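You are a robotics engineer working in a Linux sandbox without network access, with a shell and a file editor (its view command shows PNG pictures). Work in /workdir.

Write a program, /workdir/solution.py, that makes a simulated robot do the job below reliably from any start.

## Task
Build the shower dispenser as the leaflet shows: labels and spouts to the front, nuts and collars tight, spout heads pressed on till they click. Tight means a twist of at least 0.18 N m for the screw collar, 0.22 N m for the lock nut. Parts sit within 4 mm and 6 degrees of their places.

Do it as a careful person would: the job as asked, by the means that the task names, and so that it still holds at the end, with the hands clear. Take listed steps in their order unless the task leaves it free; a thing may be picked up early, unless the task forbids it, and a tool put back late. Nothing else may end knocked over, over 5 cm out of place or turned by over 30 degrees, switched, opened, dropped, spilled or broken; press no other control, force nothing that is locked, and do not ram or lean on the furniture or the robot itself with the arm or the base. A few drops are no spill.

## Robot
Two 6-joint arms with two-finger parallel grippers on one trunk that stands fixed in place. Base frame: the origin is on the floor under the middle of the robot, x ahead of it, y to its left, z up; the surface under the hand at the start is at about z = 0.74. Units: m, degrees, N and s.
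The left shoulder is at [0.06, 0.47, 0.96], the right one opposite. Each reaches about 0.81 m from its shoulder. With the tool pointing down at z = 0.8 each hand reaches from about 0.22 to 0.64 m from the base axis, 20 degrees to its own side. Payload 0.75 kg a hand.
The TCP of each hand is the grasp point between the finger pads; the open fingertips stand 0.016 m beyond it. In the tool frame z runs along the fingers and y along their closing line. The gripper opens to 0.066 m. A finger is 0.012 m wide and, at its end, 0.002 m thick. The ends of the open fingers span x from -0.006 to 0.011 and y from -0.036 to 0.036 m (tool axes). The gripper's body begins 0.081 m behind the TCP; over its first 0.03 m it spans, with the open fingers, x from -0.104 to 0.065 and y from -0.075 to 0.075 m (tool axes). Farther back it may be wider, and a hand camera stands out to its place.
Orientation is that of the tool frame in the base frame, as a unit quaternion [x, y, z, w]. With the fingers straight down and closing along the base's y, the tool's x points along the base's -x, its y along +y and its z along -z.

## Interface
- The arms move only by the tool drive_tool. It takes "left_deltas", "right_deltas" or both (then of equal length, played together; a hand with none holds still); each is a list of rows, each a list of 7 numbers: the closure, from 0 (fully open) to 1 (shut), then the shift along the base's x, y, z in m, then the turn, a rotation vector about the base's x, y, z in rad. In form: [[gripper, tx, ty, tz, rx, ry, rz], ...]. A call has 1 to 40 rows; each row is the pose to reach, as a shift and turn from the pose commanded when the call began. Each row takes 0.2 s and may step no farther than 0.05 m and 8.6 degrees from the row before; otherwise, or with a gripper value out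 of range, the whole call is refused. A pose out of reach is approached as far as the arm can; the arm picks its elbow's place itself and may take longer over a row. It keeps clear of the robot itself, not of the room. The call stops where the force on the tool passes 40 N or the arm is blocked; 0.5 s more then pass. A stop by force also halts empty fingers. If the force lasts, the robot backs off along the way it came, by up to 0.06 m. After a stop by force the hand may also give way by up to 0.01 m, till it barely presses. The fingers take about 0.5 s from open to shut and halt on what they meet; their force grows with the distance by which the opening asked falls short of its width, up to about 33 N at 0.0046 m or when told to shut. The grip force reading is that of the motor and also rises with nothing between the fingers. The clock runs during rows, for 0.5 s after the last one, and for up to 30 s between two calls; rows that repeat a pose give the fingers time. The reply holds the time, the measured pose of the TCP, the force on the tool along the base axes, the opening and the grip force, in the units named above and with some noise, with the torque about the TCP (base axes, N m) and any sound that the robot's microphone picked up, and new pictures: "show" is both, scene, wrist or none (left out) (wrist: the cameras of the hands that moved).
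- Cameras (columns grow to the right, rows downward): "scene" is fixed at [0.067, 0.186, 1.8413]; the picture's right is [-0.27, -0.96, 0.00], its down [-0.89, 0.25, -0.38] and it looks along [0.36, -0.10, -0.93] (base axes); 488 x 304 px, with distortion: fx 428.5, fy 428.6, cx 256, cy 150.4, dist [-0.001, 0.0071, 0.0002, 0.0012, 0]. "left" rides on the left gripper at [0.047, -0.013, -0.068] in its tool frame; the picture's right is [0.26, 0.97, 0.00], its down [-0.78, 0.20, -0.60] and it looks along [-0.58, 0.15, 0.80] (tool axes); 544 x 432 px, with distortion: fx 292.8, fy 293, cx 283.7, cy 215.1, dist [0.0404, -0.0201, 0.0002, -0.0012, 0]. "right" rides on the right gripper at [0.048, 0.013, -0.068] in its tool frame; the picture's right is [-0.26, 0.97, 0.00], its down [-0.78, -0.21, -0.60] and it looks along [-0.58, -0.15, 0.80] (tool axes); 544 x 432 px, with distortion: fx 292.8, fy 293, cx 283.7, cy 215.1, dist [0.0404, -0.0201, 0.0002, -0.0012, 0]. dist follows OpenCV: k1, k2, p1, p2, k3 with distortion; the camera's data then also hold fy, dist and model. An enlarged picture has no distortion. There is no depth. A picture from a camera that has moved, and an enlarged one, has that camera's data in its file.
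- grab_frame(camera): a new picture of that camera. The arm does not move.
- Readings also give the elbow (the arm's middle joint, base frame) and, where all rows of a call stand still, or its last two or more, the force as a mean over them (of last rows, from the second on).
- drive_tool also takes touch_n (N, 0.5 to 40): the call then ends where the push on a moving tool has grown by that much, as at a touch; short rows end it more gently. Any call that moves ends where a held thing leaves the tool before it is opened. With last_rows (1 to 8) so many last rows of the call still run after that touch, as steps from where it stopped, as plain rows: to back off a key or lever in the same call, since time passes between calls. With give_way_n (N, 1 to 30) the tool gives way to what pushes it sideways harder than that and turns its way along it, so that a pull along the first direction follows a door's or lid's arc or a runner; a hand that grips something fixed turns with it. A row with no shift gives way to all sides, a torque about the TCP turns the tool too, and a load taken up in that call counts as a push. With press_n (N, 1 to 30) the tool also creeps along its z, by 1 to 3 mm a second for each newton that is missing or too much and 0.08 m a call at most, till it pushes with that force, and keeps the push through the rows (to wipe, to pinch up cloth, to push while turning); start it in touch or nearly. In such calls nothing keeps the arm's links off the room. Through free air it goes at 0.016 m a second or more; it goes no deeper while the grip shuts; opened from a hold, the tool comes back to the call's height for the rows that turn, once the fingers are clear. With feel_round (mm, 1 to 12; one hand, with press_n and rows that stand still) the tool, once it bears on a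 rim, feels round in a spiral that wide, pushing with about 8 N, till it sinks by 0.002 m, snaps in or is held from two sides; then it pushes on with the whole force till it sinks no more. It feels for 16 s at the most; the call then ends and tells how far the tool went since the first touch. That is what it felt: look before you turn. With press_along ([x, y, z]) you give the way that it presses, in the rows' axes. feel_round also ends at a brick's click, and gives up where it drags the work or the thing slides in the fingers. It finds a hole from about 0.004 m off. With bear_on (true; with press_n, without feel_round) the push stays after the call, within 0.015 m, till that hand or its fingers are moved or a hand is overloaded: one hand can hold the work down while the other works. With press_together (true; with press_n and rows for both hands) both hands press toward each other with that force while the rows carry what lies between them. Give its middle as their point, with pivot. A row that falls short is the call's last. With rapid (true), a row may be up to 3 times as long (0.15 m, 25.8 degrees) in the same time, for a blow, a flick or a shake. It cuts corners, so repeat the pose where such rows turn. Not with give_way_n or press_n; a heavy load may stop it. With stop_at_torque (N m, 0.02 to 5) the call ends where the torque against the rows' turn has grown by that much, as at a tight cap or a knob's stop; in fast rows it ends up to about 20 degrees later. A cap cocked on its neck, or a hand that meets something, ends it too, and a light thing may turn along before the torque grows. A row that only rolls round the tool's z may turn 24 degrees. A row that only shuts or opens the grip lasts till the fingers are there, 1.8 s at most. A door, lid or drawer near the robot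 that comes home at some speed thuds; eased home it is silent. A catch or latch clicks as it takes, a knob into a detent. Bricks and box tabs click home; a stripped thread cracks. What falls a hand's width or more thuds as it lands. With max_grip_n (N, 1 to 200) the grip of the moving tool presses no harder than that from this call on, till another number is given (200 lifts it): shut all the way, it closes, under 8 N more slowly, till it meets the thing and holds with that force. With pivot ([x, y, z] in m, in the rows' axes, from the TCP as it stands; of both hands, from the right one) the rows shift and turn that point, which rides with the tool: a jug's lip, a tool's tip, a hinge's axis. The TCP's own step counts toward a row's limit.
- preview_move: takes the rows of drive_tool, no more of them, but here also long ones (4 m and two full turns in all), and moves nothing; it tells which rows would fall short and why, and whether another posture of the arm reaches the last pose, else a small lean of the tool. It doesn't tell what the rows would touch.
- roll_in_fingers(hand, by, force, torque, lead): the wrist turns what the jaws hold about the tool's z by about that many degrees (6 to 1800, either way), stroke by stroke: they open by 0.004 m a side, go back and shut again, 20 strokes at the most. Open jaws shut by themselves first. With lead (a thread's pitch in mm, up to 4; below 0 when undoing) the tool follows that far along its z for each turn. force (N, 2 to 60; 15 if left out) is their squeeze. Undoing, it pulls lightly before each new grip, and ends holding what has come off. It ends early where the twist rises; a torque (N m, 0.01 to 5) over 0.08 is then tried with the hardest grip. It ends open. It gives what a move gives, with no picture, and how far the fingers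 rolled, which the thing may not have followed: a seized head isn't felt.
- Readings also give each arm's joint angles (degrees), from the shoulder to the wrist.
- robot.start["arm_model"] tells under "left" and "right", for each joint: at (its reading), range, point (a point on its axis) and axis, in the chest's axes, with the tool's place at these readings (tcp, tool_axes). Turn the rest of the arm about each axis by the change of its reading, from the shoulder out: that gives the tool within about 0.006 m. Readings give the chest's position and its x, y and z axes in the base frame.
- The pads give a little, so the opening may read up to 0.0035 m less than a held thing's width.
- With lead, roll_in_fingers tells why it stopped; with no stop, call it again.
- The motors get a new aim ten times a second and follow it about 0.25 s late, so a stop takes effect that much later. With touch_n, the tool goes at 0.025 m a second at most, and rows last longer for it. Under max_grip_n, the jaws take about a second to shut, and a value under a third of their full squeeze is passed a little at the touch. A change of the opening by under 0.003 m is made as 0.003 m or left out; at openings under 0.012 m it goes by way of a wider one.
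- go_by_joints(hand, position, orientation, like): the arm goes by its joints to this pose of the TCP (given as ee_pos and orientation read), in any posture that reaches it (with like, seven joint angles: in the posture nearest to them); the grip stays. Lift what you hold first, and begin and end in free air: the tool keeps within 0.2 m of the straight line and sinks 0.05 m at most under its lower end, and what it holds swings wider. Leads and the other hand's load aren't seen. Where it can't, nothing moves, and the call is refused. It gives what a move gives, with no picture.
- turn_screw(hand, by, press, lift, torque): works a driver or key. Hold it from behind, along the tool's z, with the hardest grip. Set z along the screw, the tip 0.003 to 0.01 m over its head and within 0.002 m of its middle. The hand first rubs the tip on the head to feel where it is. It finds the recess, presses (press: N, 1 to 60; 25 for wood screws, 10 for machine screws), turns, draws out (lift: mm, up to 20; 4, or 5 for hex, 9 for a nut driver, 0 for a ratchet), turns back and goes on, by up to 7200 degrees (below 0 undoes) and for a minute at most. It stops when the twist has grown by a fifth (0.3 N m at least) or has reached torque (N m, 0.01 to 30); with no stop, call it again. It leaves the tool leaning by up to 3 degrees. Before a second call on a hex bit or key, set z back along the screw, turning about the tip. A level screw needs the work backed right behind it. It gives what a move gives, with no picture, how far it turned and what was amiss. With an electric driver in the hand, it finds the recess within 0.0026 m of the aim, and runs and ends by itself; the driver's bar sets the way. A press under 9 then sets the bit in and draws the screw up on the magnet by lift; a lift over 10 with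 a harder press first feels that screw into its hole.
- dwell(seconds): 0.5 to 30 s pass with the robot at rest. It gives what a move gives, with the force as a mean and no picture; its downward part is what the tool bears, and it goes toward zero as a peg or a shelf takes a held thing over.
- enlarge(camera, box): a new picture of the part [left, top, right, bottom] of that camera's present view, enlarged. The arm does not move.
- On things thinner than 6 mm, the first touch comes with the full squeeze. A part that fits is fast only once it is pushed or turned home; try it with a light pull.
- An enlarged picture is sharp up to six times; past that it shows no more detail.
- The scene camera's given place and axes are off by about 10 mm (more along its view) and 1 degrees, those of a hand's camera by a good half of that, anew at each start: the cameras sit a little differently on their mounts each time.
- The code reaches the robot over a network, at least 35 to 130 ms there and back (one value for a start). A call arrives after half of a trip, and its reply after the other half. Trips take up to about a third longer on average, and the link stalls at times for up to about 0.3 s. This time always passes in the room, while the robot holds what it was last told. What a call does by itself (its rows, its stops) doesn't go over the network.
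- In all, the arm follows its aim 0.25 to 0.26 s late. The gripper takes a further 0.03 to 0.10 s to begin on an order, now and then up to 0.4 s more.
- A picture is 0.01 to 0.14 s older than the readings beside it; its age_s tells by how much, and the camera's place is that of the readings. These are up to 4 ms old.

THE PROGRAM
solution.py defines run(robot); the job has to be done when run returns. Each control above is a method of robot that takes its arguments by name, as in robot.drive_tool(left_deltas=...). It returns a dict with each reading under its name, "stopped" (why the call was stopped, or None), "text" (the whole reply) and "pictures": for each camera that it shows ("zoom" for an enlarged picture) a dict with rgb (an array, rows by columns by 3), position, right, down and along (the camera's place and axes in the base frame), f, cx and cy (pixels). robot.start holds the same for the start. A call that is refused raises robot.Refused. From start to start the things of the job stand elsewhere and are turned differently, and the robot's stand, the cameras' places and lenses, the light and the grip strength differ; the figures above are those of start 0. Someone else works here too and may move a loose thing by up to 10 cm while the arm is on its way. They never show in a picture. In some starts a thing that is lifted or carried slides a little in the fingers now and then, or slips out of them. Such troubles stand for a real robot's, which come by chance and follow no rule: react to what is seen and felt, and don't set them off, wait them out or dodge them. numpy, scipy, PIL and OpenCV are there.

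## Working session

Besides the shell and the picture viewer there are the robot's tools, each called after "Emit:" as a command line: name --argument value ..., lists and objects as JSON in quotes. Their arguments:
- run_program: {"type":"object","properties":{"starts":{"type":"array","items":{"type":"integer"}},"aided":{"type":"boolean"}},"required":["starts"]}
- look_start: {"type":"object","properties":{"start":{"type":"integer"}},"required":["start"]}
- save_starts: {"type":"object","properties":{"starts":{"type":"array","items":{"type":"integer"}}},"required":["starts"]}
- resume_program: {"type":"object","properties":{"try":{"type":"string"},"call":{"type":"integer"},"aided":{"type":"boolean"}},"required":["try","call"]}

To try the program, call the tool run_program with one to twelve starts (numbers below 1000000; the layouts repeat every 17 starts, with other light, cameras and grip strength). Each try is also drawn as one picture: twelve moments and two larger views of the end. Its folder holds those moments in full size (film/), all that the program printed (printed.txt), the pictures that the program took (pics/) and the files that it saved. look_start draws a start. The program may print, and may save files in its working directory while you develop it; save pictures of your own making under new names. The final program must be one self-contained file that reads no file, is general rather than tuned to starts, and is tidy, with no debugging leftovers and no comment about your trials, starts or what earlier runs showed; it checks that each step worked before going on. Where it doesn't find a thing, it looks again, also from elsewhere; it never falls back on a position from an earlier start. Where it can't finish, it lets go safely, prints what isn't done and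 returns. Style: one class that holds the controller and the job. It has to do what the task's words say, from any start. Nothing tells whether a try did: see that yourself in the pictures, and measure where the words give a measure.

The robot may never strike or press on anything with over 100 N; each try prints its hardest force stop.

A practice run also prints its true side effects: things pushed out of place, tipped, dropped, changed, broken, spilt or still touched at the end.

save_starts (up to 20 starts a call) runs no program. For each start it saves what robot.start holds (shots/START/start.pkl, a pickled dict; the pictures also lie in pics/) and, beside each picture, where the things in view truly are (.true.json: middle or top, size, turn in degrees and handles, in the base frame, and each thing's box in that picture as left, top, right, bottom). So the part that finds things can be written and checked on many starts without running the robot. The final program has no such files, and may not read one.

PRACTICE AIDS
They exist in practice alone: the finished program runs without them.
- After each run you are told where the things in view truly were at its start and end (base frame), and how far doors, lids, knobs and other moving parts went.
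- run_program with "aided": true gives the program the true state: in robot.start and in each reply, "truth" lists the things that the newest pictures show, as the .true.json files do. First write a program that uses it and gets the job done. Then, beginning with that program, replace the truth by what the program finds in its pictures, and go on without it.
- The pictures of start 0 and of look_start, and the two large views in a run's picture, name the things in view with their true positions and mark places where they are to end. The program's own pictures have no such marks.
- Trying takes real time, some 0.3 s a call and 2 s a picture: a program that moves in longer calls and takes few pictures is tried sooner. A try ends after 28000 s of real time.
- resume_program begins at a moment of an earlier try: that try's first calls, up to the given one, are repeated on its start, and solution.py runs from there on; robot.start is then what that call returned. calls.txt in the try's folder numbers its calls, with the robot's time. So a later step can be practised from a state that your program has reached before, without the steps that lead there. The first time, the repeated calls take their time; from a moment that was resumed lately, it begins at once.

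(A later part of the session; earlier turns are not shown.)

```bash
cd /workdir; cat src/j_work.py
```

```text
    # ------------------------------------------------------------ following parts in pictures

    def fit_thing(self, views, one, spread, about=None, guesses=60):
        """Fit a thing's edges; it may shift and turn about a frame, by default its own, with this spread."""
        about = one.pose if about is None else about
        inner = inverse(about) @ one.pose
        views = [with_hue(view, one.sort) for view in views] if one.name.endswith("sign") else views
        others = [(other.shape, other.pose) for other in self.things
                  if other is not one and other.name != "table"
                  and norm((other.pose - one.pose)[:2, 3]) < 0.3]

        def pose(values):
            return about @ nudge(values) @ inner

        def sight(view):
            return (view, lambda values: visible_edges(one.shape, pose(values), view.camera[:3, 3], others),
                    lambda values: inverse(view.camera) @ pose(values))

        fit = fit_edges([sight(view) for view in views], spread, guesses)
        fit.pose = pose(fit.values)
        return fit

    def see_resting(self, view, part, spread=4 * MM, rise=0.7 * MM, tilts=()):
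        """Note the pose of a part that rests about where it is thought to.

        It is taken to have one of these tilts, or its spout to point another way, where that fits clearly better.
        """
        known = part.pose

        def fit_from(pose, reach):
            part.pose = pose
            spreads = [reach, reach, rise, 0.2 * DEG, 0.2 * DEG, yaw_spread(part, reach)]
            fit = self.fit_thing([view], part, spreads, frame(pose[:3, 3]))
            fit.pose, part.pose = frame(fit.pose[:3, 3], turn_z(fit.values[5]) @ pose[:3, :3]), known
            fit.evidence = fit.count * (fit.share - 0.35)
            return fit

        fit, rivals = fit_from(known, spread), [fit_from(known @ tilt, spread) for tilt in tilts]
        if part.sort is HEAD and fit.share > 0.4:
            rivals = [fit_from(fit.pose @ frame(axes=turn_z(angle * DEG)), 2 * MM) for angle in range(10, 360, 10)]
        rival = max(rivals, key=lambda each: each.evidence, default=fit)
        if rival.share > 0.45 and rival.evidence > fit.evidence + 0.06 * fit.count:
            fit = rival
        if fit.share < 0.3:
            raise RuntimeError("the %s is not where it was" % part.name)
        part.pose, part.share = fit.pose, fit.share

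    def holds(self, hand):
        load = self.loads[hand]
        return bool(load) and self.opening(hand) > least_width(load.way)

    def fit_load(self, view, load):
        """The best fit of a held part; it is taken to have slid only where that fits clearly better."""
        part = load.part

        def fit_from(drop, lean, shift, tilt, hold=load.hold):
            known = self.tool(view.hand) @ hold @ load.spot
            about = shifted(known, -drop * MM * UP) @ frame(axes=turn_y(lean * DEG))
            part.pose = about @ inverse(load.spot)
            turns = tilt if load.way.is_round else 0.4
            spread = [shift * MM, 0.3 * MM, shift * MM, 0.25 * DEG, tilt * DEG, turns * DEG]
            fit = self.fit_thing([view], part, spread, about, 100)
            slide = gap(self.tool(view.hand) @ load.first_hold @ load.spot, fit.pose @ load.spot) / MM
            fit.merit = fit.share - 0.05 * max(0.0, slide[2] - 1.2) - 0.04 * max(0.0, abs(slide[0]) - 2)
            return fit

        fit, slid = fit_from(0, 0, 0.7, 0.8), fit_from(0, 0, 3.5, 4)
        near = max(fit.merit, slid.merit)
        if near < max(0.45, 0.85 * load.share):
            is_big = norm(part.shape.high - part.shape.low) > 0.08
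            drops, leans = ((0, 5, 10, 15), range(-12, 13, 6)) if is_big else ((0, 3), range(-36, 37, 9))
            far = max((fit_from(drop, lean, 2.5, 3) for drop in drops for lean in leans), key=lambda each: each.merit)
            slid = far if far.merit > near + 0.12 else slid
        fit = slid if slid.merit > fit.merit + 0.06 else fit
        unmoved = fit_from(0, 0, 0.7, 0.8, load.lifted_hold)
        part.pose = self.tool(view.hand) @ load.hold
        return fit if fit.merit > unmoved.merit + 0.05 else unmoved

    def see_load(self, hand):
        """Look how the part sits in the fingers."""
        load = self.loads[hand]
        if not self.holds(hand):
            raise RuntimeError("the %s slipped out" % load.part.name)
        play = gap(load.spot, load.grasp @ load.hold @ load.spot) * (1, 0, 1, 0, 1, load.way.is_round)
        load.hold = inverse(load.grasp) @ load.spot @ nudge(play) @ inverse(load.spot)
        fit = self.fit_load(self.look(hand), load)
        if fit.share > 0.3:
            load.part.pose, load.hold, load.share = fit.pose, inverse(self.tool(hand)) @ fit.pose, fit.share

    # ------------------------------------------------------------ picking and placing

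    def approach(self, leg):
        """Bring the open fingers before a part and look at it; gives whether it is turned as the leg expects."""
        part, hand = leg.part, leg.hand
        self.park(other_hand(hand))
        if part.sort.thread and leg.place.rise and is_started(part, leg.place):
            part.pose = frame(part.pose[:3, 3], leg.place.pose[:3, :3])
        expected = part.pose
        if part.shape.high[1] > 0.05:
            self.see_resting(self.peer(part.pose[:3, 3], [hand]), part)
        self.set_fingers({hand: leg.gape}, max_grip_n=200)
        for move, distance, spread in ((self.travel, STAND_OFF, 4 * MM), (self.glide, 0.028, 2 * MM)):
            move(hand, part.pose @ grasp_pose(leg.way, leg.azimuth, leg.lean) @ frame((0, 0, -distance)))
            self.see_resting(self.look(hand), part, spread)
            if norm(gap(expected, part.pose)[3:]) > 9 * DEG:
                return False
        return True

    def reach_for(self, leg):
        """Bring the open fingers round a part; they keep off what they meet under it."""
        part, hand, grasp = leg.part, leg.hand, grasp_pose(leg.way, leg.azimuth, leg.lean)
        goal = part.pose @ grasp
        self.glide(hand, goal, 8 * MM)
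        if bears_down(self.reply, hand):
            goal = shifted(goal, (self.tool(hand)[2, 3] - goal[2, 3] + 1 * MM) * UP)
            self.glide(hand, goal)
        self.steady(hand, goal, leg.way.pads, 1.2 * MM, 2)
        if gap(self.tool(hand), part.pose @ grasp)[2] > 5 * MM:
            raise RuntimeError("the fingers do not get round the %s" % part.name)

    def grasp(self, leg):
        part, hand, way = leg.part, leg.hand, leg.way
        self.reach_for(leg)
        self.set_fingers({hand: 0})
        if not least_width(way) < self.opening(hand) < way.width + 2.5 * MM:
            raise RuntimeError("the fingers missed the %s" % part.name)
        hold = inverse(self.tool(hand)) @ part.pose
        self.loads[hand] = SimpleNamespace(part=part, way=way, width=self.opening(hand), share=0.6, hold=hold,
                                           first_hold=hold, lifted_hold=hold,
                                           grasp=grasp_pose(way, leg.azimuth, leg.lean),
                                           spot=frame(axes=turn_z(leg.azimuth * DEG)) @ frame(way.point))

    def pick(self, leg):
        self.grasp(leg)
        self.glide(leg.hand, shifted(self.tool(leg.hand), (leg.part.depth + HOVER) * UP), 8 * MM)
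        self.see_load(leg.hand)
        self.loads[leg.hand].lifted_hold = self.loads[leg.hand].hold

    def tool_for(self, hand, pose, height=0.0):
        """The tool's pose that puts the load at a pose, or so far above it."""
        return shifted(pose, height * UP) @ inverse(self.loads[hand].hold)

    def lower(self, hand, pose):
        """Lower the load step by step till it is down or held up; gives its height over the pose."""
        part = self.loads[hand].part
        height = aim = (part.pose - pose)[2, 3]
        while height > 1.5 * MM and height - aim < 6.5 * MM:
            aim = min(max(height - 10 * MM, -3 * MM), aim - 2 * MM)
            stopped = self.glide(hand, self.tool_for(hand, pose, aim), 3 * MM, free=False)["stopped"]
            if stopped or not self.holds(hand):
                raise RuntimeError("the %s was stopped or slipped on its way down" % part.name)
            height = (part.pose - pose)[2, 3]
        return height

    def insert(self, hand, pose, depth, short, patience=18 * DEG):
        """Bring the load down into a place until it is less than short of it; gives where it went in.

        Where it sticks it is tried in a spiral, at first round the spot where it got deepest and then round the place.
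        That ends where the load has tipped by more than its patience.
        """
        load, height = self.loads[hand], depth + 3 * MM
        middle, least, count = np.zeros(3), np.inf, 0
        for tap in range(32 if depth else 2):
            self.see_load(hand)
            if tilt_of(load.grasp @ load.hold) > patience:
                break
            if tap == 14:
                middle, least, count = np.zeros(3), 0.0, 0
            aside = middle + turn_z(2.4 * tap) @ ((0.65 if tap < 14 else 0.85) * MM * np.sqrt(count), 0, 0)
            tried = pose @ frame(aside, turn_z(0.3 * DEG * np.sin(tap)))
            above = self.tool_for(hand, tried, height)
            self.glide(hand, above, 6 * MM)
            self.steady(hand, above, load.hold[:3, 3], (1.2 if tap else 0.7) * MM, 3)
            stuck = self.lower(hand, tried)
            if stuck < max(short, min(0.2 * MM * tap, 3.5 * MM)):
                return tried
            if stuck < least - 1 * MM:
                middle, least, count = aside, stuck, min(count, 1)
            height, count = stuck + 5 * MM, count + 1
            self.glide(hand, self.tool_for(hand, tried, height), 6 * MM, free=False)
        raise RuntimeError("the %s does not go into its place" % load.part.name)

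    def let_go(self, hand, way):
        """Open the fingers and draw them back, or else up, as far as the arm reaches."""
        self.loads[hand] = None
        self.set_fingers({hand: gape(way, NARROW_SLACK)})
        for length, step in ((0.03, 8 * MM), (STAND_OFF - 0.03, 0.015)):
            tool = self.tool(hand)
            for back in (-tool[:3, 2], unit(UP - tool[:3, 2]), UP, unit(shoulder_of(hand) - tool[:3, 3])):
                if self.joints_for(hand, shifted(tool, length * back), self.joints[hand]) is not None:
                    self.glide(hand, shifted(tool, length * back), step)
                    break

    def press_on(self, hand, pose):
        """Press the load down, harder and harder, until it clicks; then turn it to the pose."""
        part = self.loads[hand].part
        for force in range(7, 26, 3):
            if not part.clicked:
                goal = self.line_to(hand, self.tool_for(hand, pose), 1)[-1]
                lead = -force * jacobian(hand, goal, pose[:3, 3])[2] / STIFFNESS
                self.drive({hand: [goal] * 3}, free=False, lead=lead)
        if not part.clicked:
            raise RuntimeError("the %s does not click" % part.name)
        for _ in range(4):
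            self.glide(hand, self.tool_for(hand, pose), 4 * MM, free=False)
            self.see_load(hand)
            if abs(gap(pose, part.pose)[5]) < 1 * DEG:
                break

    def carry(self, leg):
        """Take a part to the leg's place, fasten it there if it is to be, and look how it sits."""
        part, hand, place = leg.part, leg.hand, leg.place
        pose = place.pose @ frame(axes=turn_z((leg.end_azimuth - leg.azimuth) * DEG))
        screwed = place.rise and part.sort.thread
        if screwed and is_started(part, place):
            self.reach_for(leg)
        elif place.rise and is_started(part, place):
            self.grasp(leg)
            self.see_load(hand)
        else:
            self.pick(leg)
            self.travel(hand, self.tool_for(hand, pose, place.depth + HOVER))
            entered = self.insert(hand, shifted(pose, place.rise * UP), place.depth - place.rise, place.short)
            pose = frame((pose[:3, 3] + entered[:3, 3] - place.rise * UP) / 2, pose[:3, :3])
        if screwed:
            self.screw_on(leg, frame(pose[:3, 3], place.pose[:3, :3]))
        elif place.rise:
            self.press_on(hand, pose)
        self.let_go(hand, leg.way)
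        part.pose, part.depth = pose, place.depth
        self.see_resting(self.look(hand), part, 2 * MM, 1.5 * MM)
```

```bash
cd /workdir; cat src/m_job.py
```

```text
    # ------------------------------------------------------------ the job

    def seat(self, x, y, z, depth, rise=0.0, short=0.0):
        """A place on the base, given in millimetres."""
        return berth(self.base @ frame(np.array([x, y, z]) * MM), depth * MM, rise * MM, short * MM)

    def leaflet_steps(self):
        """The leaflet's steps in their order; each lists sorts of part with their seats."""
        return [[(PAN, self.seat(-80.1, 0, 6, 6, short=1.6))],
                [(GRID, self.seat(-80.1, 0, 10, 14))],
                [(sort, self.seat(-42, y, 22, 14)) for sort, y in zip(SIGNS, POCKETS)][::-1],
                [(sort, self.seat(0, y, 6, 30)) for sort, y in zip(FLASKS, POCKETS)][::-1],
                [(YOKE, self.seat(0, 0, 112.3, 25))],
                [(NUT, self.seat(0, y, 116.3, 9.5, 4.5)) for y in POSTS],
                [(PUMP, self.seat(0, y, 18.4, 119)) for y in POCKETS],
                [(COLLAR, self.seat(0, y, 124, 46.3, 6.2)) for y in POCKETS],
                [(HEAD, self.seat(0, y, 160.3, 10.5, 4.7)) for y in POCKETS]]

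    def sits(self, part, seat):
        """Whether a part was last seen well within the tolerances of its seat."""
        miss = gap(seat.pose, part.pose)
        return (norm(miss[:3]) < 3.5 * MM and norm(miss[3:5]) < 4 * DEG
                and (part.sort.period < 90 or abs(wrap(miss[5], part.sort.period * DEG)) < 4 * DEG))

    def tenants(self, seat):
        """The parts that stand in a seat without being done."""
        return [one for one in self.things if one.sort and not one.home and norm((one.pose - seat.pose)[:3, 3]) < 0.015]

    def clearing_leg(self):
        """A leg that brings out a small part which the dispenser would wall in as it grows."""
        ghost, legs = thing("the dispenser to be", ASSEMBLY, self.base), []

        def room(place):
            return distances(ASSEMBLY, apply(inverse(self.base), place.pose[None, :3, 3]))[0]

        for part in self.parts(NUT, COLLAR, HEAD):
            if room(part) < 0.15 and not self.parts(YOKE)[0].home:
                self.unknown = [ghost]
                walled_in = all(option[0] > 5 for option in self.grasp_options(part, part, WIDE_SLACK).values())
                self.unknown = []
                if walled_in:
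                    rests = [rest for rest in self.table_rests(part) if room(rest) > 0.15]
                    rests.sort(key=lambda rest: norm((rest.pose - part.pose)[:2, 3]))
                    legs += [self.plan_leg(part, rest, [rest]) for rest in rests[:12:2]]
        return cheapest(legs)

    def next_leg(self, step, last):
        """The next leg for the first open seat of a step that a grasp is found for; the last part moved comes first."""
        leg = self.clearing_leg()
        for sort, seat in step:
            if leg.cost < np.inf or seat.filled:
                continue
            rests = [rest for _, rest in step if not rest.filled]
            rests += [slot for slot in self.slots if slot.depth == sort.depth]
            rests = [rest for rest in rests if not (rest is seat or self.tenants(rest))] if sort.depth else None
            if sort is YOKE:
                rests = [self.seat(0, y, 137, 0) for y in (-36, 36)]
            parts = [part for part in self.tenants(seat) or self.things if part.sort is sort and not part.home]
            for chosen in ([part for part in parts if part is last], parts):
                if leg.cost == np.inf:
                    leg = cheapest([self.plan_leg(part, seat, rests) for part in chosen])
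        return leg

    def try_leg(self, leg, step):
        """Carry a part and check how it sits; where that does not work out, free the hand and find the part again."""
        part, origin = leg.part, berth(leg.part.pose, leg.part.depth)
        seated = leg.final and any(seat is leg.place for _, seat in step)
        try:
            if not self.approach(leg):
                print("Planning anew: the %s is turned another way." % part.name)
                return
            self.carry(leg)
            if seated and part.name.endswith("flask"):
                part.faces = np.clip(part.faces, -0.2, 0.1)
                self.read_label(part, [])
            elif part.name.endswith("sign") and part.share < 0.57:
                self.read_sign(part)
            part.home = leg.place.filled = seated and self.sits(part, leg.place)
        except RuntimeError as trouble:
            print("Starting over: %s." % trouble)
            self.free_hand(leg.hand, leg.way, [origin, leg.place])
            self.find_again(part, [origin, leg.place])
            if any(norm((part.pose - place.pose)[:2, 3]) < 0.015 for place in (origin, leg.place)):
                part.failures.append(leg.key)

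    def do_step(self, step):
        """Fill a step's seats."""
        leg, sorts = cheapest([]), [sort for sort, _ in step]
        for _ in range(8 + 6 * len(step)):
            leg = self.next_leg(step, leg.part)
            if leg.part:
                self.try_leg(leg, step)
            else:
                print("Looking again: no grasp is found.")
                for part in [one for one in self.things if any(one.sort is sort for sort in sorts) and not one.home]:
                    self.find_again(part, [berth(part.pose, part.depth)])
            if all(seat.filled for _, seat in step):
                return
        raise RuntimeError("the tries at this step are used up")

    def free_hand(self, hand, way, places):
        """Draw the load out of any of these places and set it down: in the first one, on the table, or where it is."""
        part, stops = self.loads[hand].part if self.loads[hand] else None, 0
        for rest in places[:1] + self.table_rests(part)[:30] if self.holds(hand) else []:
            try:
                for place in places + [rest]:
                    miss = (part.pose - place.pose)[:3, 3]
                    if norm(miss[:2]) < 0.02 and miss[2] < place.depth + HOVER / 2:
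                        self.glide(hand, shifted(self.tool(hand), (place.depth + HOVER - miss[2]) * UP), 8 * MM)
                self.travel(hand, self.tool_for(hand, rest.pose, rest.depth + HOVER))
                self.insert(hand, rest.pose, rest.depth, rest.short, 45 * DEG)
                return self.let_go(hand, way)
            except RuntimeError:
                stops += bool(self.reply["stopped"])
                if stops > 1 or not self.holds(hand):
                    break
        if self.holds(hand):
            with contextlib.suppress(RuntimeError):
                self.lower(hand, shifted(part.pose, (TABLE - part.pose[2, 3]) * UP))
        self.let_go(hand, way)

    def find_again(self, part, places):
        """Look for a part about where it last was: in one of these places or on the table."""
        last = part.pose[:3, 3]
        places = [berth(frame(place.pose[:3, 3], turn_z(yaw_of(part.pose))), place.depth, place.rise)
                  for place in places if norm(place.pose[:2, 3] - last[:2]) < 0.03 and not is_lying(place.pose)]
        self.things = [one for one in self.things if one is not part]
        self.unknown = [thing("anything near", NEAR_LOAD, flat(*last[:2]))]
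        spot = places[0].pose[:3, 3] if places else np.r_[last[:2], TABLE]
        shifts = np.array([(-0.05, 0, 0), (0, 0.04, 0)])
        views = [self.peer(spot + shift, side=unit(UP + 6 * shift)) for shift in shifts]
        self.find(part, views, level_grid(last[:2], (0.16, 0.16), CELL), part.sort.stances, places)
        self.things.append(part)
        self.unknown = []
        if part.name.endswith("flask"):
            part.faces = np.zeros(4)
            self.read_label(part, views)
        elif part.name.endswith("sign"):
            with contextlib.suppress(RuntimeError):
                self.read_sign(part)

    def build(self):
        self.take_stock(self.get_ready())
        self.steps = self.leaflet_steps()
        for step in self.steps:
            self.do_step(step)

    def clear_hands(self):
        """Set down what the hands still hold and draw them away."""
        for hand in HANDS:
            try:
                if self.loads[hand]:
                    self.free_hand(hand, self.loads[hand].way, [])
                self.park(hand)
            except RuntimeError as trouble:
                print("The %s hand is not parked: %s." % (hand, trouble))

    def run(self):
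        try:
            self.build()
        except Exception as trouble:
            print("Giving up: %s." % trouble)
        self.clear_hands()
        left = [sort.name for step in self.steps for sort, seat in step if not seat.filled]
        if left or not self.steps:
            print("Not fitted: %s." % (", ".join(left) or "any of the parts"))
        else:
            print("The dispenser is built.")


def run(robot):
    DispenserJob(robot).run()
```

```bash
cd /workdir; cat src/h_ctrl.py; cat cs.py
```

```text
# ---------------------------------------------------------------- the controller and the job

class DispenserJob:
    """Drives the two arms, keeps track of where things are, and builds the dispenser.

    A step that does not work out raises RuntimeError.
    """

    def __init__(self, robot):
        self.robot = robot
        self.reply, self.joints = None, {}
        self.loads = {hand: None for hand in HANDS}
        self.note(robot.start)
        self.aims = {hand: self.joints[hand] - slackness(hand, self.joints[hand])[0] for hand in HANDS}
        self.learning = {hand: 1.0 for hand in HANDS}
        self.closures = {hand: 0.0 for hand in HANDS}
        self.errors = {hand: np.zeros(len(ERROR_SPREAD)) for hand in HANDS}
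        self.mounts = {}
        for hand in HANDS:
            picture = robot.start["pictures"][hand]
            camera = frame(picture["position"], np.c_[picture["right"], picture["down"], picture["along"]])
            self.mounts[hand] = inverse(forward(hand, self.joints[hand])) @ camera
        self.base = None
        self.sightings, self.whites, self.slots, self.steps = [], {}, [], []
        self.platform = thing("platform", PLATFORM, flat(0, 0))
        self.things = [thing("table", TABLE_TOP, flat(0, 0)), self.platform]
        self.unknown = [thing("anything on the table", TABLE_LOAD, flat(0, 0))]
        self.random = np.random.default_rng(0)

    # ------------------------------------------------------------ where the hands are

    def note(self, reply):
        if "left_ee_pos" in reply:
            self.reply = reply
            heard = reply.get("heard") or ""
            self.joints = {hand: read_joints(reply, hand) for hand in HANDS}
            for hand, load in self.loads.items():
                if load:
                    load.part.pose = self.tool(hand) @ load.hold
                    load.part.clicked = "snap" in heard or load.part.clicked and "pop" not in heard
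        return reply

    def true_joints(self, hand, joints):
        return joints + joint_errors(hand, joints, self.errors[hand])

    def tool(self, hand, joints=None):
        """The tool's true pose at these readings."""
        return forward(hand, self.true_joints(hand, self.joints[hand] if joints is None else joints))

    def opening(self, hand):
        return self.reply[hand + "_gripper_width"]

    def mount(self, hand):
        return self.mounts[hand] @ nudge(self.errors[hand][12:])

    def joints_for(self, hand, pose, like=None):
        """The readings at which the tool truly has this pose; None if it is out of reach."""
        joints = backward(hand, pose, like)
        if joints is None:
            return None
        joints = joints - joint_errors(hand, joints, self.errors[hand])
        return joints if within_limits(joints) else None

    # ------------------------------------------------------------ moving

    def aims_along(self, hand, path, lead):
        """Aims, a row apart, that lead the joints along a path, each ahead of its joint by the friction's play."""
        aims, last = [self.aims[hand]], self.joints[hand]
        for joints in path:
            sag, play = slackness(hand, joints)
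            way, rest = np.where(abs(lead) > 0.2 * DEG, lead, joints - last), joints - sag + lead
            moved = abs(way) > 0.04 * DEG
            aim = np.where(moved, rest + np.sign(way) * play, np.clip(aims[-1], rest - play, rest + play))
            last = np.where(moved, joints, last)
            aims += joint_path(hand, aims[-1], aim, 0.042)
        return aims

    def drive(self, paths, free=True, lead=0.0, **options):
        """Follow paths of joint readings; free says that the hands end up touching nothing."""
        aims = {hand: self.aims_along(hand, path, lead) for hand, path in paths.items()}
        length = max(len(each) for each in aims.values())
        for first in range(0, length - 1, 40):
            for hand, each in aims.items():
                poses = [forward(hand, aim) for aim in (each + each[-1:] * (length - len(each)))[first:first + 41]]
                moves = [np.r_[(pose - poses[0])[:3, 3], rotvec(pose @ inverse(poses[0]))] for pose in poses[1:]]
                options[hand + "_deltas"] = [[self.closures[hand], *move.tolist()] for move in moves]
            try:
                reply = self.note(self.robot.drive_tool(**options))
            except self.robot.Refused as refusal:
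                raise RuntimeError("a move was refused: %s" % refusal)
            if reply["stopped"]:
                break
        free = free and not any(bears_down(reply, hand) for hand in paths)
        for hand, path in paths.items():
            sag, play = slackness(hand, self.joints[hand])
            aim = aims[hand][-1] + free * self.learning[hand] * (self.joints[hand] - path[-1])
            self.learning[hand] = 1.0 if reply["stopped"] else LEARNING if free else self.learning[hand]
            play = 0 if reply["stopped"] else play + 0.5 * DEG if free else np.pi
            self.aims[hand] = np.clip(aim, self.joints[hand] - sag - play, self.joints[hand] - sag + play)
        return reply

    def swing(self, goals, **options):
        """Move one or both hands by their joints to these readings."""
        count = max(len(joint_path(hand, self.joints[hand], goal)) for hand, goal in goals.items())
        return self.drive({hand: joint_path(hand, self.joints[hand], goal, count=count) + [goal]
                           for hand, goal in goals.items()}, **options)

    def set_fingers(self, openings, **options):
        for hand, opening in openings.items():
            self.closures[hand] = float(np.clip(1 - opening / FULL_OPENING, 0, 1))
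        return self.drive({hand: [self.joints[hand]] * 3 for hand in openings}, free=False, **options)

    # ------------------------------------------------------------ looking

    def look(self, hand, box=None):
        """A picture from this hand's camera, or an enlarged part of it."""
        if box is None:
            picture = self.note(self.robot.grab_frame(camera=hand))["pictures"][hand]
        else:
            picture = self.robot.enlarge(camera=hand, box=[int(side) for side in box])["pictures"]["zoom"]
        return self.locate_view(make_view(picture, hand, self.joints[hand], self.opening(hand)))

    def locate_view(self, view):
        view.camera = self.tool(view.hand, view.joints) @ self.mount(view.hand)
        view.white = self.whites.get(view.hand)
        mask_fingers(view, self.mounts[view.hand])
        return view

    def viewpoint(self, hand, point, axes, distance, slope=(-0.02, -0.42)):
        """The pose with these axes from which the camera shows a point at this distance and slope."""
        spot = apply(self.mount(hand), unit(np.r_[slope, 1.0]) * distance)
        return frame(point - axes @ spot, axes)

    def lookouts(self, spot, hands, side, count):
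        """Some hands with readings from which they see a spot; those that see it most nearly from a side come first."""
        goals = []
        for _ in range(4000):
            hand = hands[self.random.integers(len(hands))]
            heading = np.arctan2(*(spot - shoulder_of(hand))[1::-1])
            yaw, lean, toward = self.random.uniform((-110, 0, -50), (110, 50, 50)) * DEG
            axes = tool_axes(heading + yaw, lean, heading + toward)
            pose = self.viewpoint(hand, spot, axes, self.random.uniform(0.2, 0.42))
            goal, eye = self.joints_for(hand, pose), (pose @ self.mount(hand))[:3, 3]
            if goal is None or goal[2] < 28 * DEG or pose[2, 3] > 1.12 or self.room(hand, goal) < 0.02:
                continue
            if not hidden_among(self.things, (spot + 0.04 * unit(eye - spot))[None], eye)[0]:
                goals.append((unit(eye - spot) @ side, hand, goal))
            if len(goals) == count:
                break
        return [goal[1:] for goal in sorted(goals, key=lambda goal: -goal[0])]

    def peer(self, spot, hands=HANDS, side=UP, choice=60):
        """A picture of a spot from the best of a choice of free places."""
        for hand, goal in itertools.chain.from_iterable(self.lookouts(spot, hands, side, choice)[:2] for _ in range(3)):
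            try:
                self.park(other_hand(hand))
                self.travel(hand, goal)
                return self.look(hand)
            except RuntimeError as trouble:
                print("Looking from elsewhere: %s." % trouble)
        raise RuntimeError("there is no place to look from")

    # ------------------------------------------------------------ calibration

    def sight_base(self, view, spread, guess=None):
        """Fit the base in a picture; a good fit is kept for the calibration."""
        guess = self.base if guess is None else guess
        eye = view.camera[:3, 3]
        fit = fit_edges([(view, lambda values: visible_edges(BASE, guess @ nudge(values), eye),
                          lambda values: inverse(view.camera) @ guess @ nudge(values))], spread, 200)
        if fit.share < 0.45 or fit.count < 250:
            return None
        seen = inverse(view.camera) @ guess @ nudge(fit.values)
        covariance = 30 * np.linalg.inv(fit.information) + np.diag(np.r_[[0.2 * MM] * 3, [0.05 * DEG] * 3] ** 2)
        pose = view.camera @ seen
        slopes = np.kron(np.eye(2), pose[:3, :3].T) @ jacobian(view.hand, view.joints, pose[:3, 3])
        covariance += slopes @ slopes.T * (0.1 * DEG) ** 2
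        self.sightings.append(SimpleNamespace(hand=view.hand, joints=view.joints, seen=seen,
                                              weights=np.linalg.cholesky(np.linalg.inv(covariance)).T))
        return pose

    def calibrate(self):
        """Find the base's place and the arms' errors that explain all sightings of the base."""
        size = len(ERROR_SPREAD)
        prior = np.r_[np.zeros(3), np.tile(ERROR_SPREAD ** -2.0, 2)]
        for _ in range(6):
            information = np.diag(prior + 1e-6)
            push = -prior * np.r_[np.zeros(3), self.errors["left"], self.errors["right"]]
            for sighting in self.sightings:
                hand, joints = sighting.hand, sighting.joints
                pose = self.tool(hand, joints) @ self.mount(hand) @ sighting.seen
                local = np.kron(np.eye(2), pose[:3, :3].T)
                by_joint = local @ jacobian(hand, joints + self.errors[hand][:6], pose[:3, 3])
                slopes = np.zeros((6, len(prior)))
                slopes[:, :3] = -local[:, [0, 1, 5]]
                first = 3 + size * HANDS.index(hand)
                slopes[:, first:first + size] = np.c_[by_joint, by_joint * weight_torques(hand, joints),
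                                                      carry_over(inverse(sighting.seen))]
                slopes, miss = sighting.weights @ slopes, sighting.weights @ gap(pose, self.base)
                trust = (1 + miss @ miss / 25) ** -0.5
                information += trust * slopes.T @ slopes
                push += trust * miss @ slopes
            step = np.linalg.solve(information, push)
            self.base = flat(*(self.base[:2, 3] + step[:2]), yaw_of(self.base) + step[2])
            for hand, change in zip(HANDS, step[3:].reshape(2, size)):
                self.errors[hand] = self.errors[hand] + change

    def find_mounts(self):
        """Find where the cameras truly sit on the grippers."""
        self.swing({hand: self.joints_for(hand, frame((0.5, SIDE[hand] * 0.5, 1.08), tool_axes())) for hand in HANDS})
        views = []
        for opening in (0.034, 0.05, FULL_OPENING):
            self.set_fingers({hand: opening for hand in HANDS})
            views += [self.look(hand) for hand in HANDS]
        for hand in HANDS:
            self.mounts[hand], _ = find_mount([view for view in views if view.hand == hand], self.mounts[hand])

    def park_joints(self, hand):
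        return self.joints_for(hand, frame((0.3, SIDE[hand] * 0.47, 1.08), tool_axes()))

    def first_sight(self, hand):
        """Look for the base from above the table's middle until a picture shows it well."""
        side = SIDE[hand]
        wide = np.r_[8 * MM, 8 * MM, 12 * MM, 2.5 * DEG, 2.5 * DEG, 2 * DEG]
        spots = [(0.45, 0.0), (0.45, 0.1 * side), (0.5, -0.08 * side), (0.4, 0.2 * side), (0.55, 0.1 * side)]
        if self.base is not None:
            spots.insert(0, apply(self.base, (-0.035, 0, 0))[:2])
        for _ in range(8):
            spot = np.r_[spots.pop(0), TABLE]
            spots.append(spot[:2] + (0.02, 0.03 * side))
            poses = [self.viewpoint(hand, spot, tool_axes(-side * 12 * DEG, lean * DEG, -side * 60 * DEG), 0.38)
                     for lean in range(0, 60, 5)]
            goals = [self.joints_for(hand, pose) for pose in poses]
            self.swing({hand: next(goal for goal in goals if goal is not None and goal[2] > 30 * DEG)})
            view = self.look(hand)
            score, guess = rough_base(view)
            if score < 0.5:
                continue
            pose = self.sight_base(view, wide, guess) if score > 1.0 else None
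            if pose is not None:
                self.base = flat(*pose[:2, 3], yaw_of(pose)) if self.base is None else self.base
                self.calibrate()
                return
            spots.insert(0, apply(guess, (-0.035, 0, 0))[:2])
        raise RuntimeError("the dispenser's base was not found")

    def study_base(self, hand):
        """Look at the base from many postures and learn the arm's errors from it; gives the pictures."""
        views = []
        for _ in range(45):
            spot = apply(self.base, (-0.03, self.random.uniform(-0.05, 0.1) * SIDE[hand], 0.02))
            view = self.peer(spot, [hand], choice=1)
            if self.sight_base(view, np.r_[[4 * MM] * 3, [1 * DEG] * 3]) is not None:
                views.append(view)
                self.calibrate()
            if len(views) == 18:
                return views
        raise RuntimeError("the %s camera does not see the base well enough" % hand)

    def get_ready(self):
        """Learn the cameras' mounts, the arms' errors and the base's place; gives pictures taken on the way."""
        self.find_mounts()
        views = []
        for hand in HANDS:
            self.first_sight(hand)
            behind = self.base @ frame((0.07, 0, 0), turn_y(30 * DEG))
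            self.unknown[1:] = [thing("anything behind the base", BACKDROP, behind)]
            views += self.study_base(hand)[::2]
            self.park(hand)
        self.things.append(thing("base", BASE, self.base))
        return [self.locate_view(view) for view in views]
import sys,re
# cs.py RUN pattern-index : print compact carry
run=sys.argv[1]; txt=open(f'/workdir/runs/{run}/log.txt').read().split('== MARK')
for k in sys.argv[2].split(','):
    for b in txt:
        if b.startswith(' c%02d'%int(k)):
            for l in b.splitlines():
                if re.match(r'   (\d+ glide|fingers|tw)',l) and len(sys.argv)<4: continue
                l=re.sub(r' +',' ',l); l=re.sub(r'(fit#\d+) [a-z ]+ (rest|held) share',r'\1 \2',l).replace('true-est','TE')
                print(l[:140])
```

```bash
cd /workdir; cat devjob.py; cat dev_solution.py; cat an.py; cat ov.sh
```

```text
exec(open('/workdir/lib.py').read())
class Dev(DispenserJob):
    def __init__(s,robot):
        sys.stdout=open('log.txt','w',buffering=1); s.views=[]; s.t0=time.time(); s.tag=''; s.extra={}
        super().__init__(robot)
    def look(s,hand,box=None):
        v=super().look(hand,box); v.tag=s.tag; v.call=s.robot.n; v.meta={k:x for k,x in vars(v).items() if k not in('rgb','free','blurred','beside','wanted')}; s.views.append(v.meta); s.lastview=v
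        return v
    def zoom_at(s,hand,P,k):
        p=dict(cx=283.7,cy=215.1,f=292.8); c=apply(inverse(s.tool(hand)@s.mount(hand)),P)
        u=p['cx']+p['f']*c[0]/c[2]; v=p['cy']+p['f']*c[1]/c[2]; w,h=544/k/2,432/k/2
        u=np.clip(u,w,544-w); v=np.clip(v,h,432-h); return s.look(hand,[u-w,v-h,u+w,v+h])
    def save(s,name='x'):
        pickle.dump(dict(views=s.views,sightings=s.sightings,mounts=s.mounts,errors=s.errors,base=s.base,extra=s.extra,rec=s.robot.rec if isinstance(s.robot,Count) else None,moves=getattr(s,'moves',None)),open(name+'.pkl','wb'))
def loadx(path):
    D=pickle.load(open(_g.glob(path+'/x.pkl')[0],'rb')); D['views']=[unpack(d) for d in D['views']]; return D
def which(robot):
    p=robot.start['left_ee_pos']+robot.start['right_ee_pos'] if isinstance(robot.start['left_ee_pos'],list) else np.r_[robot.start['left_ee_pos'],robot.start['right_ee_pos']]
    P=[pickle.load(open(f'/workdir/shots/{s}/start.pkl','rb')) for s in range(17)]
    return int(np.argmin([norm(np.r_[q['left_ee_pos'],q['right_ee_pos']]-p) for q in P]))
CORN=np.array([(x,y,z) for x in (-.104,.07) for y in (-.075,.075) for z in (-.06,-.13)]+[(0,-.035,.016),(0,.035,.016)])
def offline(path):
    D=loadx(path); j=DispenserJob.__new__(DispenserJob); j.__dict__.update(D); j.drifts={h:np.zeros(6) for h in HANDS}; return j
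SIGN,FLASK=SIGNS[0],FLASKS[0]
KIND={'flask':FLASK,'sign':SIGN,'pan':PAN,'grid':GRID,'yoke':YOKE,'nut':NUT,'insert':PUMP,'collar':COLLAR,'head':HEAD}
def furnish(j,s,extra=()):
    """dev: things from the truth"""
    j.things=j.things[:2]+[thing('base',BASE,j.base),thing('leaflet',LEAFLET,j.base@frame((.19,0,0),turn_y(20*DEG)))]
    for t in truth(s):
        k=KIND[t['name'].split()[-1]]; P=flat(*t['centre'][:2],(t['yaw']+90)*DEG,{SIGN.name:.744,PUMP.name:.748,YOKE.name:.752}.get(k.name,.74))
        if k is HEAD: P=P@frame((.0165,0,0))
        p=thing(t['name'],k.shape,P,k); p.depth={SIGN.name:.01,PUMP.name:.119}.get(k.name,0.); j.things.append(p)
    for k,x,y,a in extra: j.things.append(thing(k.name,k.shape,flat(x,y,a*DEG),k))
    for k,S in ((SIGN,SIGN_RACK),(PUMP,PUMP_RACK),(YOKE,YOKE_RESTS)):
        Q=[p.pose for p in j.things if p.sort is k]; c=np.mean([q[:2,3] for q in Q],0); j.things.append(thing(k.name+' rack',S,flat(*c,yaw_of(Q[0]))))
def parts(j,k): return [p for p in j.things if p.sort is k]
def legstr(l): return f'{l.hand[0]} g{round(l.way.width*1e3)} lean{l.lean} az{l.azimuth}>{l.end_azimuth} c{l.cost:.1f}'
class Count:
    def __init__(s,r,n=0): s.r=r; s.n=n; s.rec=[(n,'start',{},{a:b for a,b in r.start.items() if a not in('pictures','arm_model')})]; s.start=r.start; s.Refused=r.Refused
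    def __getattr__(s,k):
        f=getattr(s.r,k)
        def g(**kw):
            s.n+=1; r=f(**kw)
            s.rec.append((s.n,k,kw,{a:b for a,b in r.items() if a!='pictures'})); return r
        return g
def upgrade(s):
    for t in s.things:
        t.shape={'base':BASE,'table':TABLE_TOP,'platform':PLATFORM}.get(t.name,t.shape); t.clicked=getattr(t,'clicked',False); t.share=getattr(t,'share',1); t.failures=[f for f in getattr(t,'failures',[]) if len(f)==4]
        if t.name=='platform': s.platform=t
class Lab(Dev):
    def __init__(s,robot,resume=None):
        if resume is None: super().__init__(Count(robot)); s.npic=0; return
        sys.stdout=open('log.txt','w',buffering=1); s.__dict__.update(pickle.load(open(resume,'rb'))); s.views=[]; s.t0=time.time(); s.robot=Count(robot,s.ncall)
        K={k.name:k for k in list(KIND.values())+SIGNS+FLASKS+[LEAFLET]}
        for t in s.things:
            if t.sort is not None: t.sort=K[t.sort.name]; t.shape=t.sort.shape
        upgrade(s)
    def mark(s,name):
        s.ncall=s.robot.n; d={k:v for k,v in s.__dict__.items() if k not in('robot','views','moves','lastview')}; d['reply']={k:v for k,v in s.reply.items() if k!='pictures'}
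        pickle.dump(d,open(f'{name}_{s.ncall}.ck','wb')); print('== MARK',name,s.ncall,'real',round(time.time()-s.t0),'cpu',round(time.process_time()),'sim',round(s.reply['t']))
    quiet=False
    def candidates(s,*a):
        s.quiet=True; F=super().candidates(*a); s.quiet=False; P=F[0].pose
        print(' cand',a[0].name,[f'{f.worth:.2f}/{f.share:.2f}' for f in F],f3(P[:3,3],1e3),round(yaw_of(P)/DEG),round(tilt_of(P)/DEG)); return F
    def fit_thing(s,views,one,spread,about=None,guesses=60):
        f=super().fit_thing(views,one,spread,about,guesses)
        if s.quiet: return f
        s.npic+=1; v=views[0]
        print(f'  fit#{s.npic} {one.name} rest share {f.share:.2f} n{f.count}',six(f.values),s.tr(SimpleNamespace(name=one.name,pose=f.pose,shape=one.shape,sort=one.sort)))
        s.lastview.meta.setdefault('fits',[]).append((s.npic,one.name,one.pose,f.pose,about,spread)); return f
    def approach(s,l):
        p=l.part; s.mark('c%02d'%s.ncarry); s.ncarry+=1
        print('CARRY',p.name,legstr(l),'span',l.span if p.sort.thread else '','to',f3(gap(s.base,l.place.pose)[:3],1e3)); s.place=l.place; return super().approach(l)
    def see_resting(s,v,p,*a,**k):
        s.quiet=True; P=p.pose
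        try: super().see_resting(v,p,*a,**k)
        except RuntimeError: s.npic+=1; print(f'  fit#{s.npic} {p.name} rest FAILED',s.tr(p)); v.meta.setdefault('fits',[]).append((s.npic,p.name,P,P,P,a)); raise
        finally: s.quiet=False
        s.npic+=1; g=gap(frame(P[:3,3]),p.pose@frame(axes=P[:3,:3].T)); print(f'  fit#{s.npic} {p.name} rest share {p.share:.2f}',six(g),s.tr(p),'UPSET' if norm(g[3:])>9*DEG else ''); v.meta.setdefault('fits',[]).append((s.npic,p.name,P,p.pose,P,a))
    def carry(s,l):
        p=l.part; super().carry(l); print(' RESULT',p.name,six(gap(l.place.pose,p.pose)),s.tr(p))
    ncarry=0
    def read_label(s,f,V):
        n=s.robot.n; r=super().read_label(f,V); print(' label',f.name,f3(f.faces),'calls',s.robot.n-n,'yaw',round(yaw_of(f.pose)/DEG)); return r
    def see_load(s,h):
        s.quiet=True; V=len(s.views); L=s.loads[h]; H=L.hold; super().see_load(h); s.quiet=False; v=s.lastview; s.npic+=1; p=L.part
        print(f'  fit#{s.npic} {p.name} held share {L.share:.2f}',six(gap(H@L.spot,L.hold@L.spot)),'tilt %.1f'%(tilt_of(p.pose)/DEG),s.tr(p)); v.meta.setdefault('fits',[]).append((s.npic,p.name,s.tool(h)@H,p.pose,s.tool(h)@H@L.spot,[0]*5+[L.way.is_round]))
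    def lower(s,h,pose):
        r=super().lower(h,pose); s.ntap+=1; L=s.loads[h]; print(f'  TAP {s.ntap} stuck {r*1e3:.1f} at',six(gap(s.place.pose,L.part.pose))[[0,1,3,4,5]],s.tr(L.part)); return r
    def insert(s,*a):
        s.ntap=0; r=super().insert(*a); print(' INSERTED',s.loads[a[0]].part.name,'taps',s.ntap); return r
    def tr(s,p):
        T=[t for t in getattr(s,'truth',None) or [] if t['name']==p.name]
        if not T: return ''
        c=apply(p.pose,(p.shape.low+p.shape.high)/2); t=min(T,key=lambda t:norm(t['centre']-c))
        return 'true-est %s yaw %d tilt %s'%(f3(t['centre']-c,1e3).round(1),wrap(t['yaw']+90-yaw_of(p.pose)/DEG,p.sort.period),t.get('tilt',0))
    def twist(s,h,pose,grasp,a,b,**o):
        r=super().twist(h,pose,grasp,a,b,**o)
        if s.closures[h]==1: print(f'   tw {a-r:.0f}/{a-b:.0f} M{s.torque(h):.2f} w{s.opening(h)*1e3:.1f} z{((s.tool(h)@inverse(grasp))[2,3]-pose[2,3])*1e3:.1f}','STOP' if s.reply['stopped'] else '')
        return r
    def go_on(s,last=99):
        K={k.name:k for k in list(KIND.values())+SIGNS+FLASKS+[LEAFLET]}
        s.steps=[[(K[k.name],seat) for k,seat in st] for st in s.steps]
        for st in s.steps[:last]:
            if not all(seat.filled for _,seat in st): s.do_step(st)
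    def glide(s,hand,pose,step=.015,**o):
        r=super().glide(hand,pose,step,**o); L=s.loads[hand]; p=L.hold[:3,3] if L else np.array([.003,0,.009]); T=s.tool(hand)
        print(f'   {s.robot.n} glide{"" if o.get("free",True) else "*"} z{(apply(pose,p)[2]-TABLE)*1e3:.1f} miss',f3(apply(T,p)-apply(pose,p),1e3),'rot',f3(rotvec(T@inverse(pose))/DEG),'Fz %.1f'%r[hand+'_ft_force'][2],r['stopped'] or ''); return r
    def drive(s,paths,free=True,lead=0.,**o):
        b={h:(s.joints[h].copy(),s.aims[h].copy(),s.aims_along(h,paths[h],lead)[-1]) for h in paths}; r=super().drive(paths,free,lead,**o)
        for h in paths: s.moves.append(dict(n=s.robot.n,hand=h,q0=b[h][0],aim0=b[h][1],aim=b[h][2],path=np.array(paths[h]),q=s.joints[h].copy(),after=s.aims[h].copy(),free=free,stopped=r['stopped'],F=r[h+'_ft_force'],M=r[h+'_moment'],load=s.loads[h] and s.loads[h].part.name))
        return r
    moves=[]
    def set_fingers(s,o,**k):
        r=super().set_fingers(o,**k); print('   fingers',{h:(round(w*1e3),r[h+'_gripper_width'],r[h+'_grasp_force']) for h,w in o.items()}); return r
    def note(s,r):
        if 'truth' in r: s.truth=r['truth']
        if r.get('heard'): print('   HEARD',r['heard'])
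        if r.get('stopped') and 'torque' not in r['stopped']: print('   STOPPED',r['stopped'])
        return super().note(r)
    def relink(s):
        for L in s.loads.values():
            if L: assert any(L.part is t for t in s.things)
    def at(s,x,y,z,d): return berth(s.base@frame(np.array([x,y,z])*MM),d*MM)
    def do(s,p,goal,rests=None):
        for k in range(3):
            try:
                l=s.plan_leg(p,goal,rests); print(p.name,legstr(l)); print(' result',six(s.carry(p,l)))
                if l.place is goal: break
            except RuntimeError as e:
                print(' SETBACK',e)
                for h in HANDS:
                    if s.loads[h]: s.let_go(h); k=9
                if k==9: break
        s.mark(p.name.replace(' ','_'))
def fits(run,ids,out='v/a.png',cols=4,scale=.7):
    d=_g.glob(f'/workdir/runs/{run:03d}_*')[0] if isinstance(run,int) else run
    sheet([cv2.imread(f'{d}/fit{i:03d}.jpg')[...,::-1] for i in ids],out,cols,scale)
def observe(j,h,P,want,d=.3,n=3000):
    """dev: put the idle camera at about this direction of view"""
    o=HANDS[1-HANDS.index(h)]; B=arm_balls(o,j.true_joints(o,j.joints[o]),.066); rng=np.random.default_rng(0); best=None
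    for t in range(n):
        az=np.arctan2(want[1],want[0])+rng.normal()*.4
        M=j.viewpoint(h,P,tool_axes(az+rng.normal()*.3,rng.uniform(0,70)*DEG,az),d*rng.uniform(.9,1.3)); q=j.joints_for(h,M)
        if q is None or q[2]<30*DEG: continue
        c=norm(unit(P-(M@j.mount(h))[:3,3])-unit(np.array(want,float)))
        if best is not None and c>best[0] or j.room(h,q)<.02: continue
        A=arm_balls(h,j.true_joints(h,q),.066)
        if (np.linalg.norm(A[:,None,:3]-B[None,:,:3],axis=2)-A[:,None,3]-B[None,:,3]).min()>.07: best=(c,q)
    j.travel(h,best[1])
def peek(j,h,P,k=6):
    v=j.zoom_at(h,P,k); j.npic+=1; cv2.imwrite(f'fit{j.npic:03d}.jpg',cv2.putText(gam(v.rgb)[::-1,::-1,::-1].copy(),f'{j.npic} c{j.robot.n}',(5,20),0,.6,(0,255,255),2)); print('  peek',j.npic)
def plot(series,out='v/a.png',W=1300,H=170):
    """series: list of (name, [arrays])"""
    ims=[]
    for name,ys in series:
        im=np.full((H,W,3),255,np.uint8); lo=min(np.min(y) for y in ys); hi=max(np.max(y) for y in ys)+1e-9
        st=10**np.floor(np.log10((hi-lo)/2)); st*=5 if (hi-lo)/st>12 else 2 if (hi-lo)/st>7 else 1
        Y=lambda v:H-8-(np.asarray(v)-lo)/(hi-lo)*(H-16)
        for g in np.arange(np.ceil(lo/st)*st,hi,st): cv2.line(im,(45,int(Y(g))),(W,int(Y(g))),(210,210,210)); cv2.putText(im,'%g'%round(g,4),(0,int(Y(g))+4),0,.4,(0,0,0))
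        for y,c in zip(ys,((255,0,0),(0,0,255),(0,150,0),(0,150,200))):
            P=np.c_[50+np.arange(len(y))*(W-60)/max(1,len(y)-1),Y(y)].astype(np.int32); cv2.polylines(im,[P],False,c,1,cv2.LINE_AA)
            for q in P: cv2.circle(im,tuple(q),2,c,-1)
        cv2.putText(im,name,(W-200,14),0,.5,(0,0,0)); ims.append(im)
    cv2.imwrite(out,np.vstack(ims))
def scatter(panels,out='v/a.png',W=440,H=330,cols=3):
    ims=[]
    for name,sets in panels:
        im=np.full((H,W,3),255,np.uint8); A=np.concatenate([np.c_[x,y] for x,y in sets if len(x)]); lo=np.percentile(A,.3,0); hi=np.percentile(A,99.7,0)+1e-9
        P=lambda x,y:(int(40+(x-lo[0])/(hi[0]-lo[0])*(W-50)),int(H-20-(y-lo[1])/(hi[1]-lo[1])*(H-30)))
        for a in (0,1):
            st=10**np.floor(np.log10((hi[a]-lo[a])/2)); st*=5 if (hi[a]-lo[a])/st>14 else 2 if (hi[a]-lo[a])/st>7 else 1
            for g in np.arange(np.ceil(lo[a]/st)*st,hi[a],st):
                p,q=(P(g,lo[1]),P(g,hi[1])) if a==0 else (P(lo[0],g),P(hi[0],g)); cv2.line(im,p,q,(220,220,220)); cv2.putText(im,'%g'%round(g,4),(p[0]-8,H-5) if a==0 else (0,p[1]+4),0,.38,(0,0,0))
        for (x,y),c in zip(sets,((255,0,0),(0,0,255),(0,150,0),(0,150,200),(200,0,200),(0,0,0))):
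            for u,v in zip(x,y): cv2.circle(im,P(u,v),1,c,-1)
        cv2.putText(im,name,(50,14),0,.5,(0,0,0)); ims.append(im)
    while len(ims)%cols: ims.append(ims[0]*0)
    cv2.imwrite(out,np.vstack([np.hstack(ims[i:i+cols]) for i in range(0,len(ims),cols)]))
class Dropper(Lab):
    """dev: lets each part fall once at the start of its way"""
    kinds=('sign','flask','nut','collar','head','yoke','grid','pan'); armed=False; chance=.3
    def pick(s,leg):
        super().pick(leg); p=leg.part; s.armed=p.name.split()[-1] in s.kinds and not getattr(p,'dropped',False) and np.random.default_rng().random()<s.chance; p.dropped=True
    def travel(s,hand,goal):
        if not (s.armed and s.loads[hand]): return super().travel(hand,goal)
        s.armed=False; L=s.loads[hand]; q=s.joints_for(hand,goal); path=None if q is None else s.route(hand,s.joints[hand],q)
        if path is None: return super().travel(hand,goal)
        k=int(s.random.integers(1,3)); f=s.robot.drive_tool; z0=L.part.pose[2,3]
        def g(**kw):
            for r in kw[hand+'_deltas'][k:]: r[0]=max(0,1-(L.way.width+.008)/.066)
            return f(**kw)
        s.robot.drive_tool=g
        try: s.drive({hand:path[:4]})
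        finally: del s.robot.drive_tool
        s.set_fingers({hand:0}); print('DROPPED',L.part.name,'row',k); raise RuntimeError('dropped')
    def find_again(s,p,places):
        try: super().find_again(p,places); print('FOUND',p.name,f3(p.pose[:3,3],1e3),'tilt',round(tilt_of(p.pose)/DEG),s.tr(p))
        except RuntimeError as e:
            print('LOST',p.name,[(t['centre'],t.get('tilt',0)) for t in s.truth if t['name']==p.name]); s.unknown=[]; raise
    def do_step(s,step):
        while not all(seat.filled for _,seat in step):
            try: super().do_step(step)
            except RuntimeError as e:
                sort,seat=next(x for x in step if not x[1].filled); seat.filled=True; print('SKIPPED',sort.name,e)
                if 'flask' in sort.name or 'yoke' in sort.name: raise
exec(open('/workdir/devjob.py').read())
import traceback
def run(robot):
    j=Lab(robot)
    try: j.build(); j.clear_hands(); print('DONE',j.robot.n,round(time.time()-j.t0))
    except Exception: print(traceback.format_exc())
    finally: j.save()
exec(open('/workdir/devjob.py').read())
K={k.name:k for k in list(KIND.values())+SIGNS+FLASKS+[LEAFLET]}
_D={}
def data(run):
    if run not in _D: _D[run]=pickle.load(open(f'/workdir/runs/{run}/x.pkl','rb'))
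    return _D[run]
def getview(run,m):
    v=SimpleNamespace(**m); v.rgb=cv2.imread(sorted((f for f in _g.glob(f'/workdir/runs/{run}/pics/*.png') if '/000_' not in f),key=lambda f:int(f.split('/')[-1].split('_')[0]))[[x is m for x in data(run)['views']].index(True)-len(data(run)['views'])])[...,::-1].copy(); v.free=np.ones(v.rgb.shape[:2],np.uint8); v.blurred={}; v.beside={}; v.wanted=None; v.run=run; v.meta={}
    mask_fingers(v,data(run)['mounts'][v.hand]); return v
def fitview(run,n):
    for m in data(run)['views']:
        for f in m.get('fits',[]):
            if f[0]==n: v=getview(run,m); v.fit=f; return v
def tile(v,Ps,k=2,w=120,h=110,name=None,g=.6,text=None):
    S=K[name or v.fit[1]].shape; im=None
    for P,col in zip(Ps,((255,0,0),(0,255,0),(0,128,255))):
        px=pixels_of(v,apply(P,visible_edges(S,P,v.camera[:3,3])[0])); al=px; px=px[shows(v,px)]; im=draw(v,px,k,g,col,im)
    c=np.clip((px if len(px) else al).mean(0),(w,h),(544-w,432-h)).astype(int)
    return cv2.putText(im[(c[1]-h)*k:(c[1]+h)*k,(c[0]-w)*k:(c[0]+w)*k][::-1,::-1].copy(),text or f'{v.run[-3:]} {v.fit[0]}',(5,20),0,.7,(255,255,0),2)
if __name__=='__main__':
    L=[]; a=sys.argv[2:]+[None]*4
    for run,ids in eval(sys.argv[1]):
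        run=_g.glob('/workdir/runs/'+run.replace('_','_start'))[0].split('/')[-1]
        for n in ids:
            v=fitview(run,n); L.append(tile(v,[v.fit[3]],int(a[2] or 2),int(a[3] or 120),int(int(a[3] or 120)*.8)))
    sheet(L,'v/a.png',int(a[0] or 4),float(a[1] or .8))
#!/bin/bash
for d in runs/$1_*; do echo "== $d"; grep -E "Starting over|STOPPED|Error|Looking|thud|DONE|crack|pop|taps ([5-9]|[1-9][0-9])" $d/log.txt | sed -e 's/  */ /g' | cut -c1-130 | uniq -c | sed -e 's/^ *1 //' | head -${2:-14}; done
```

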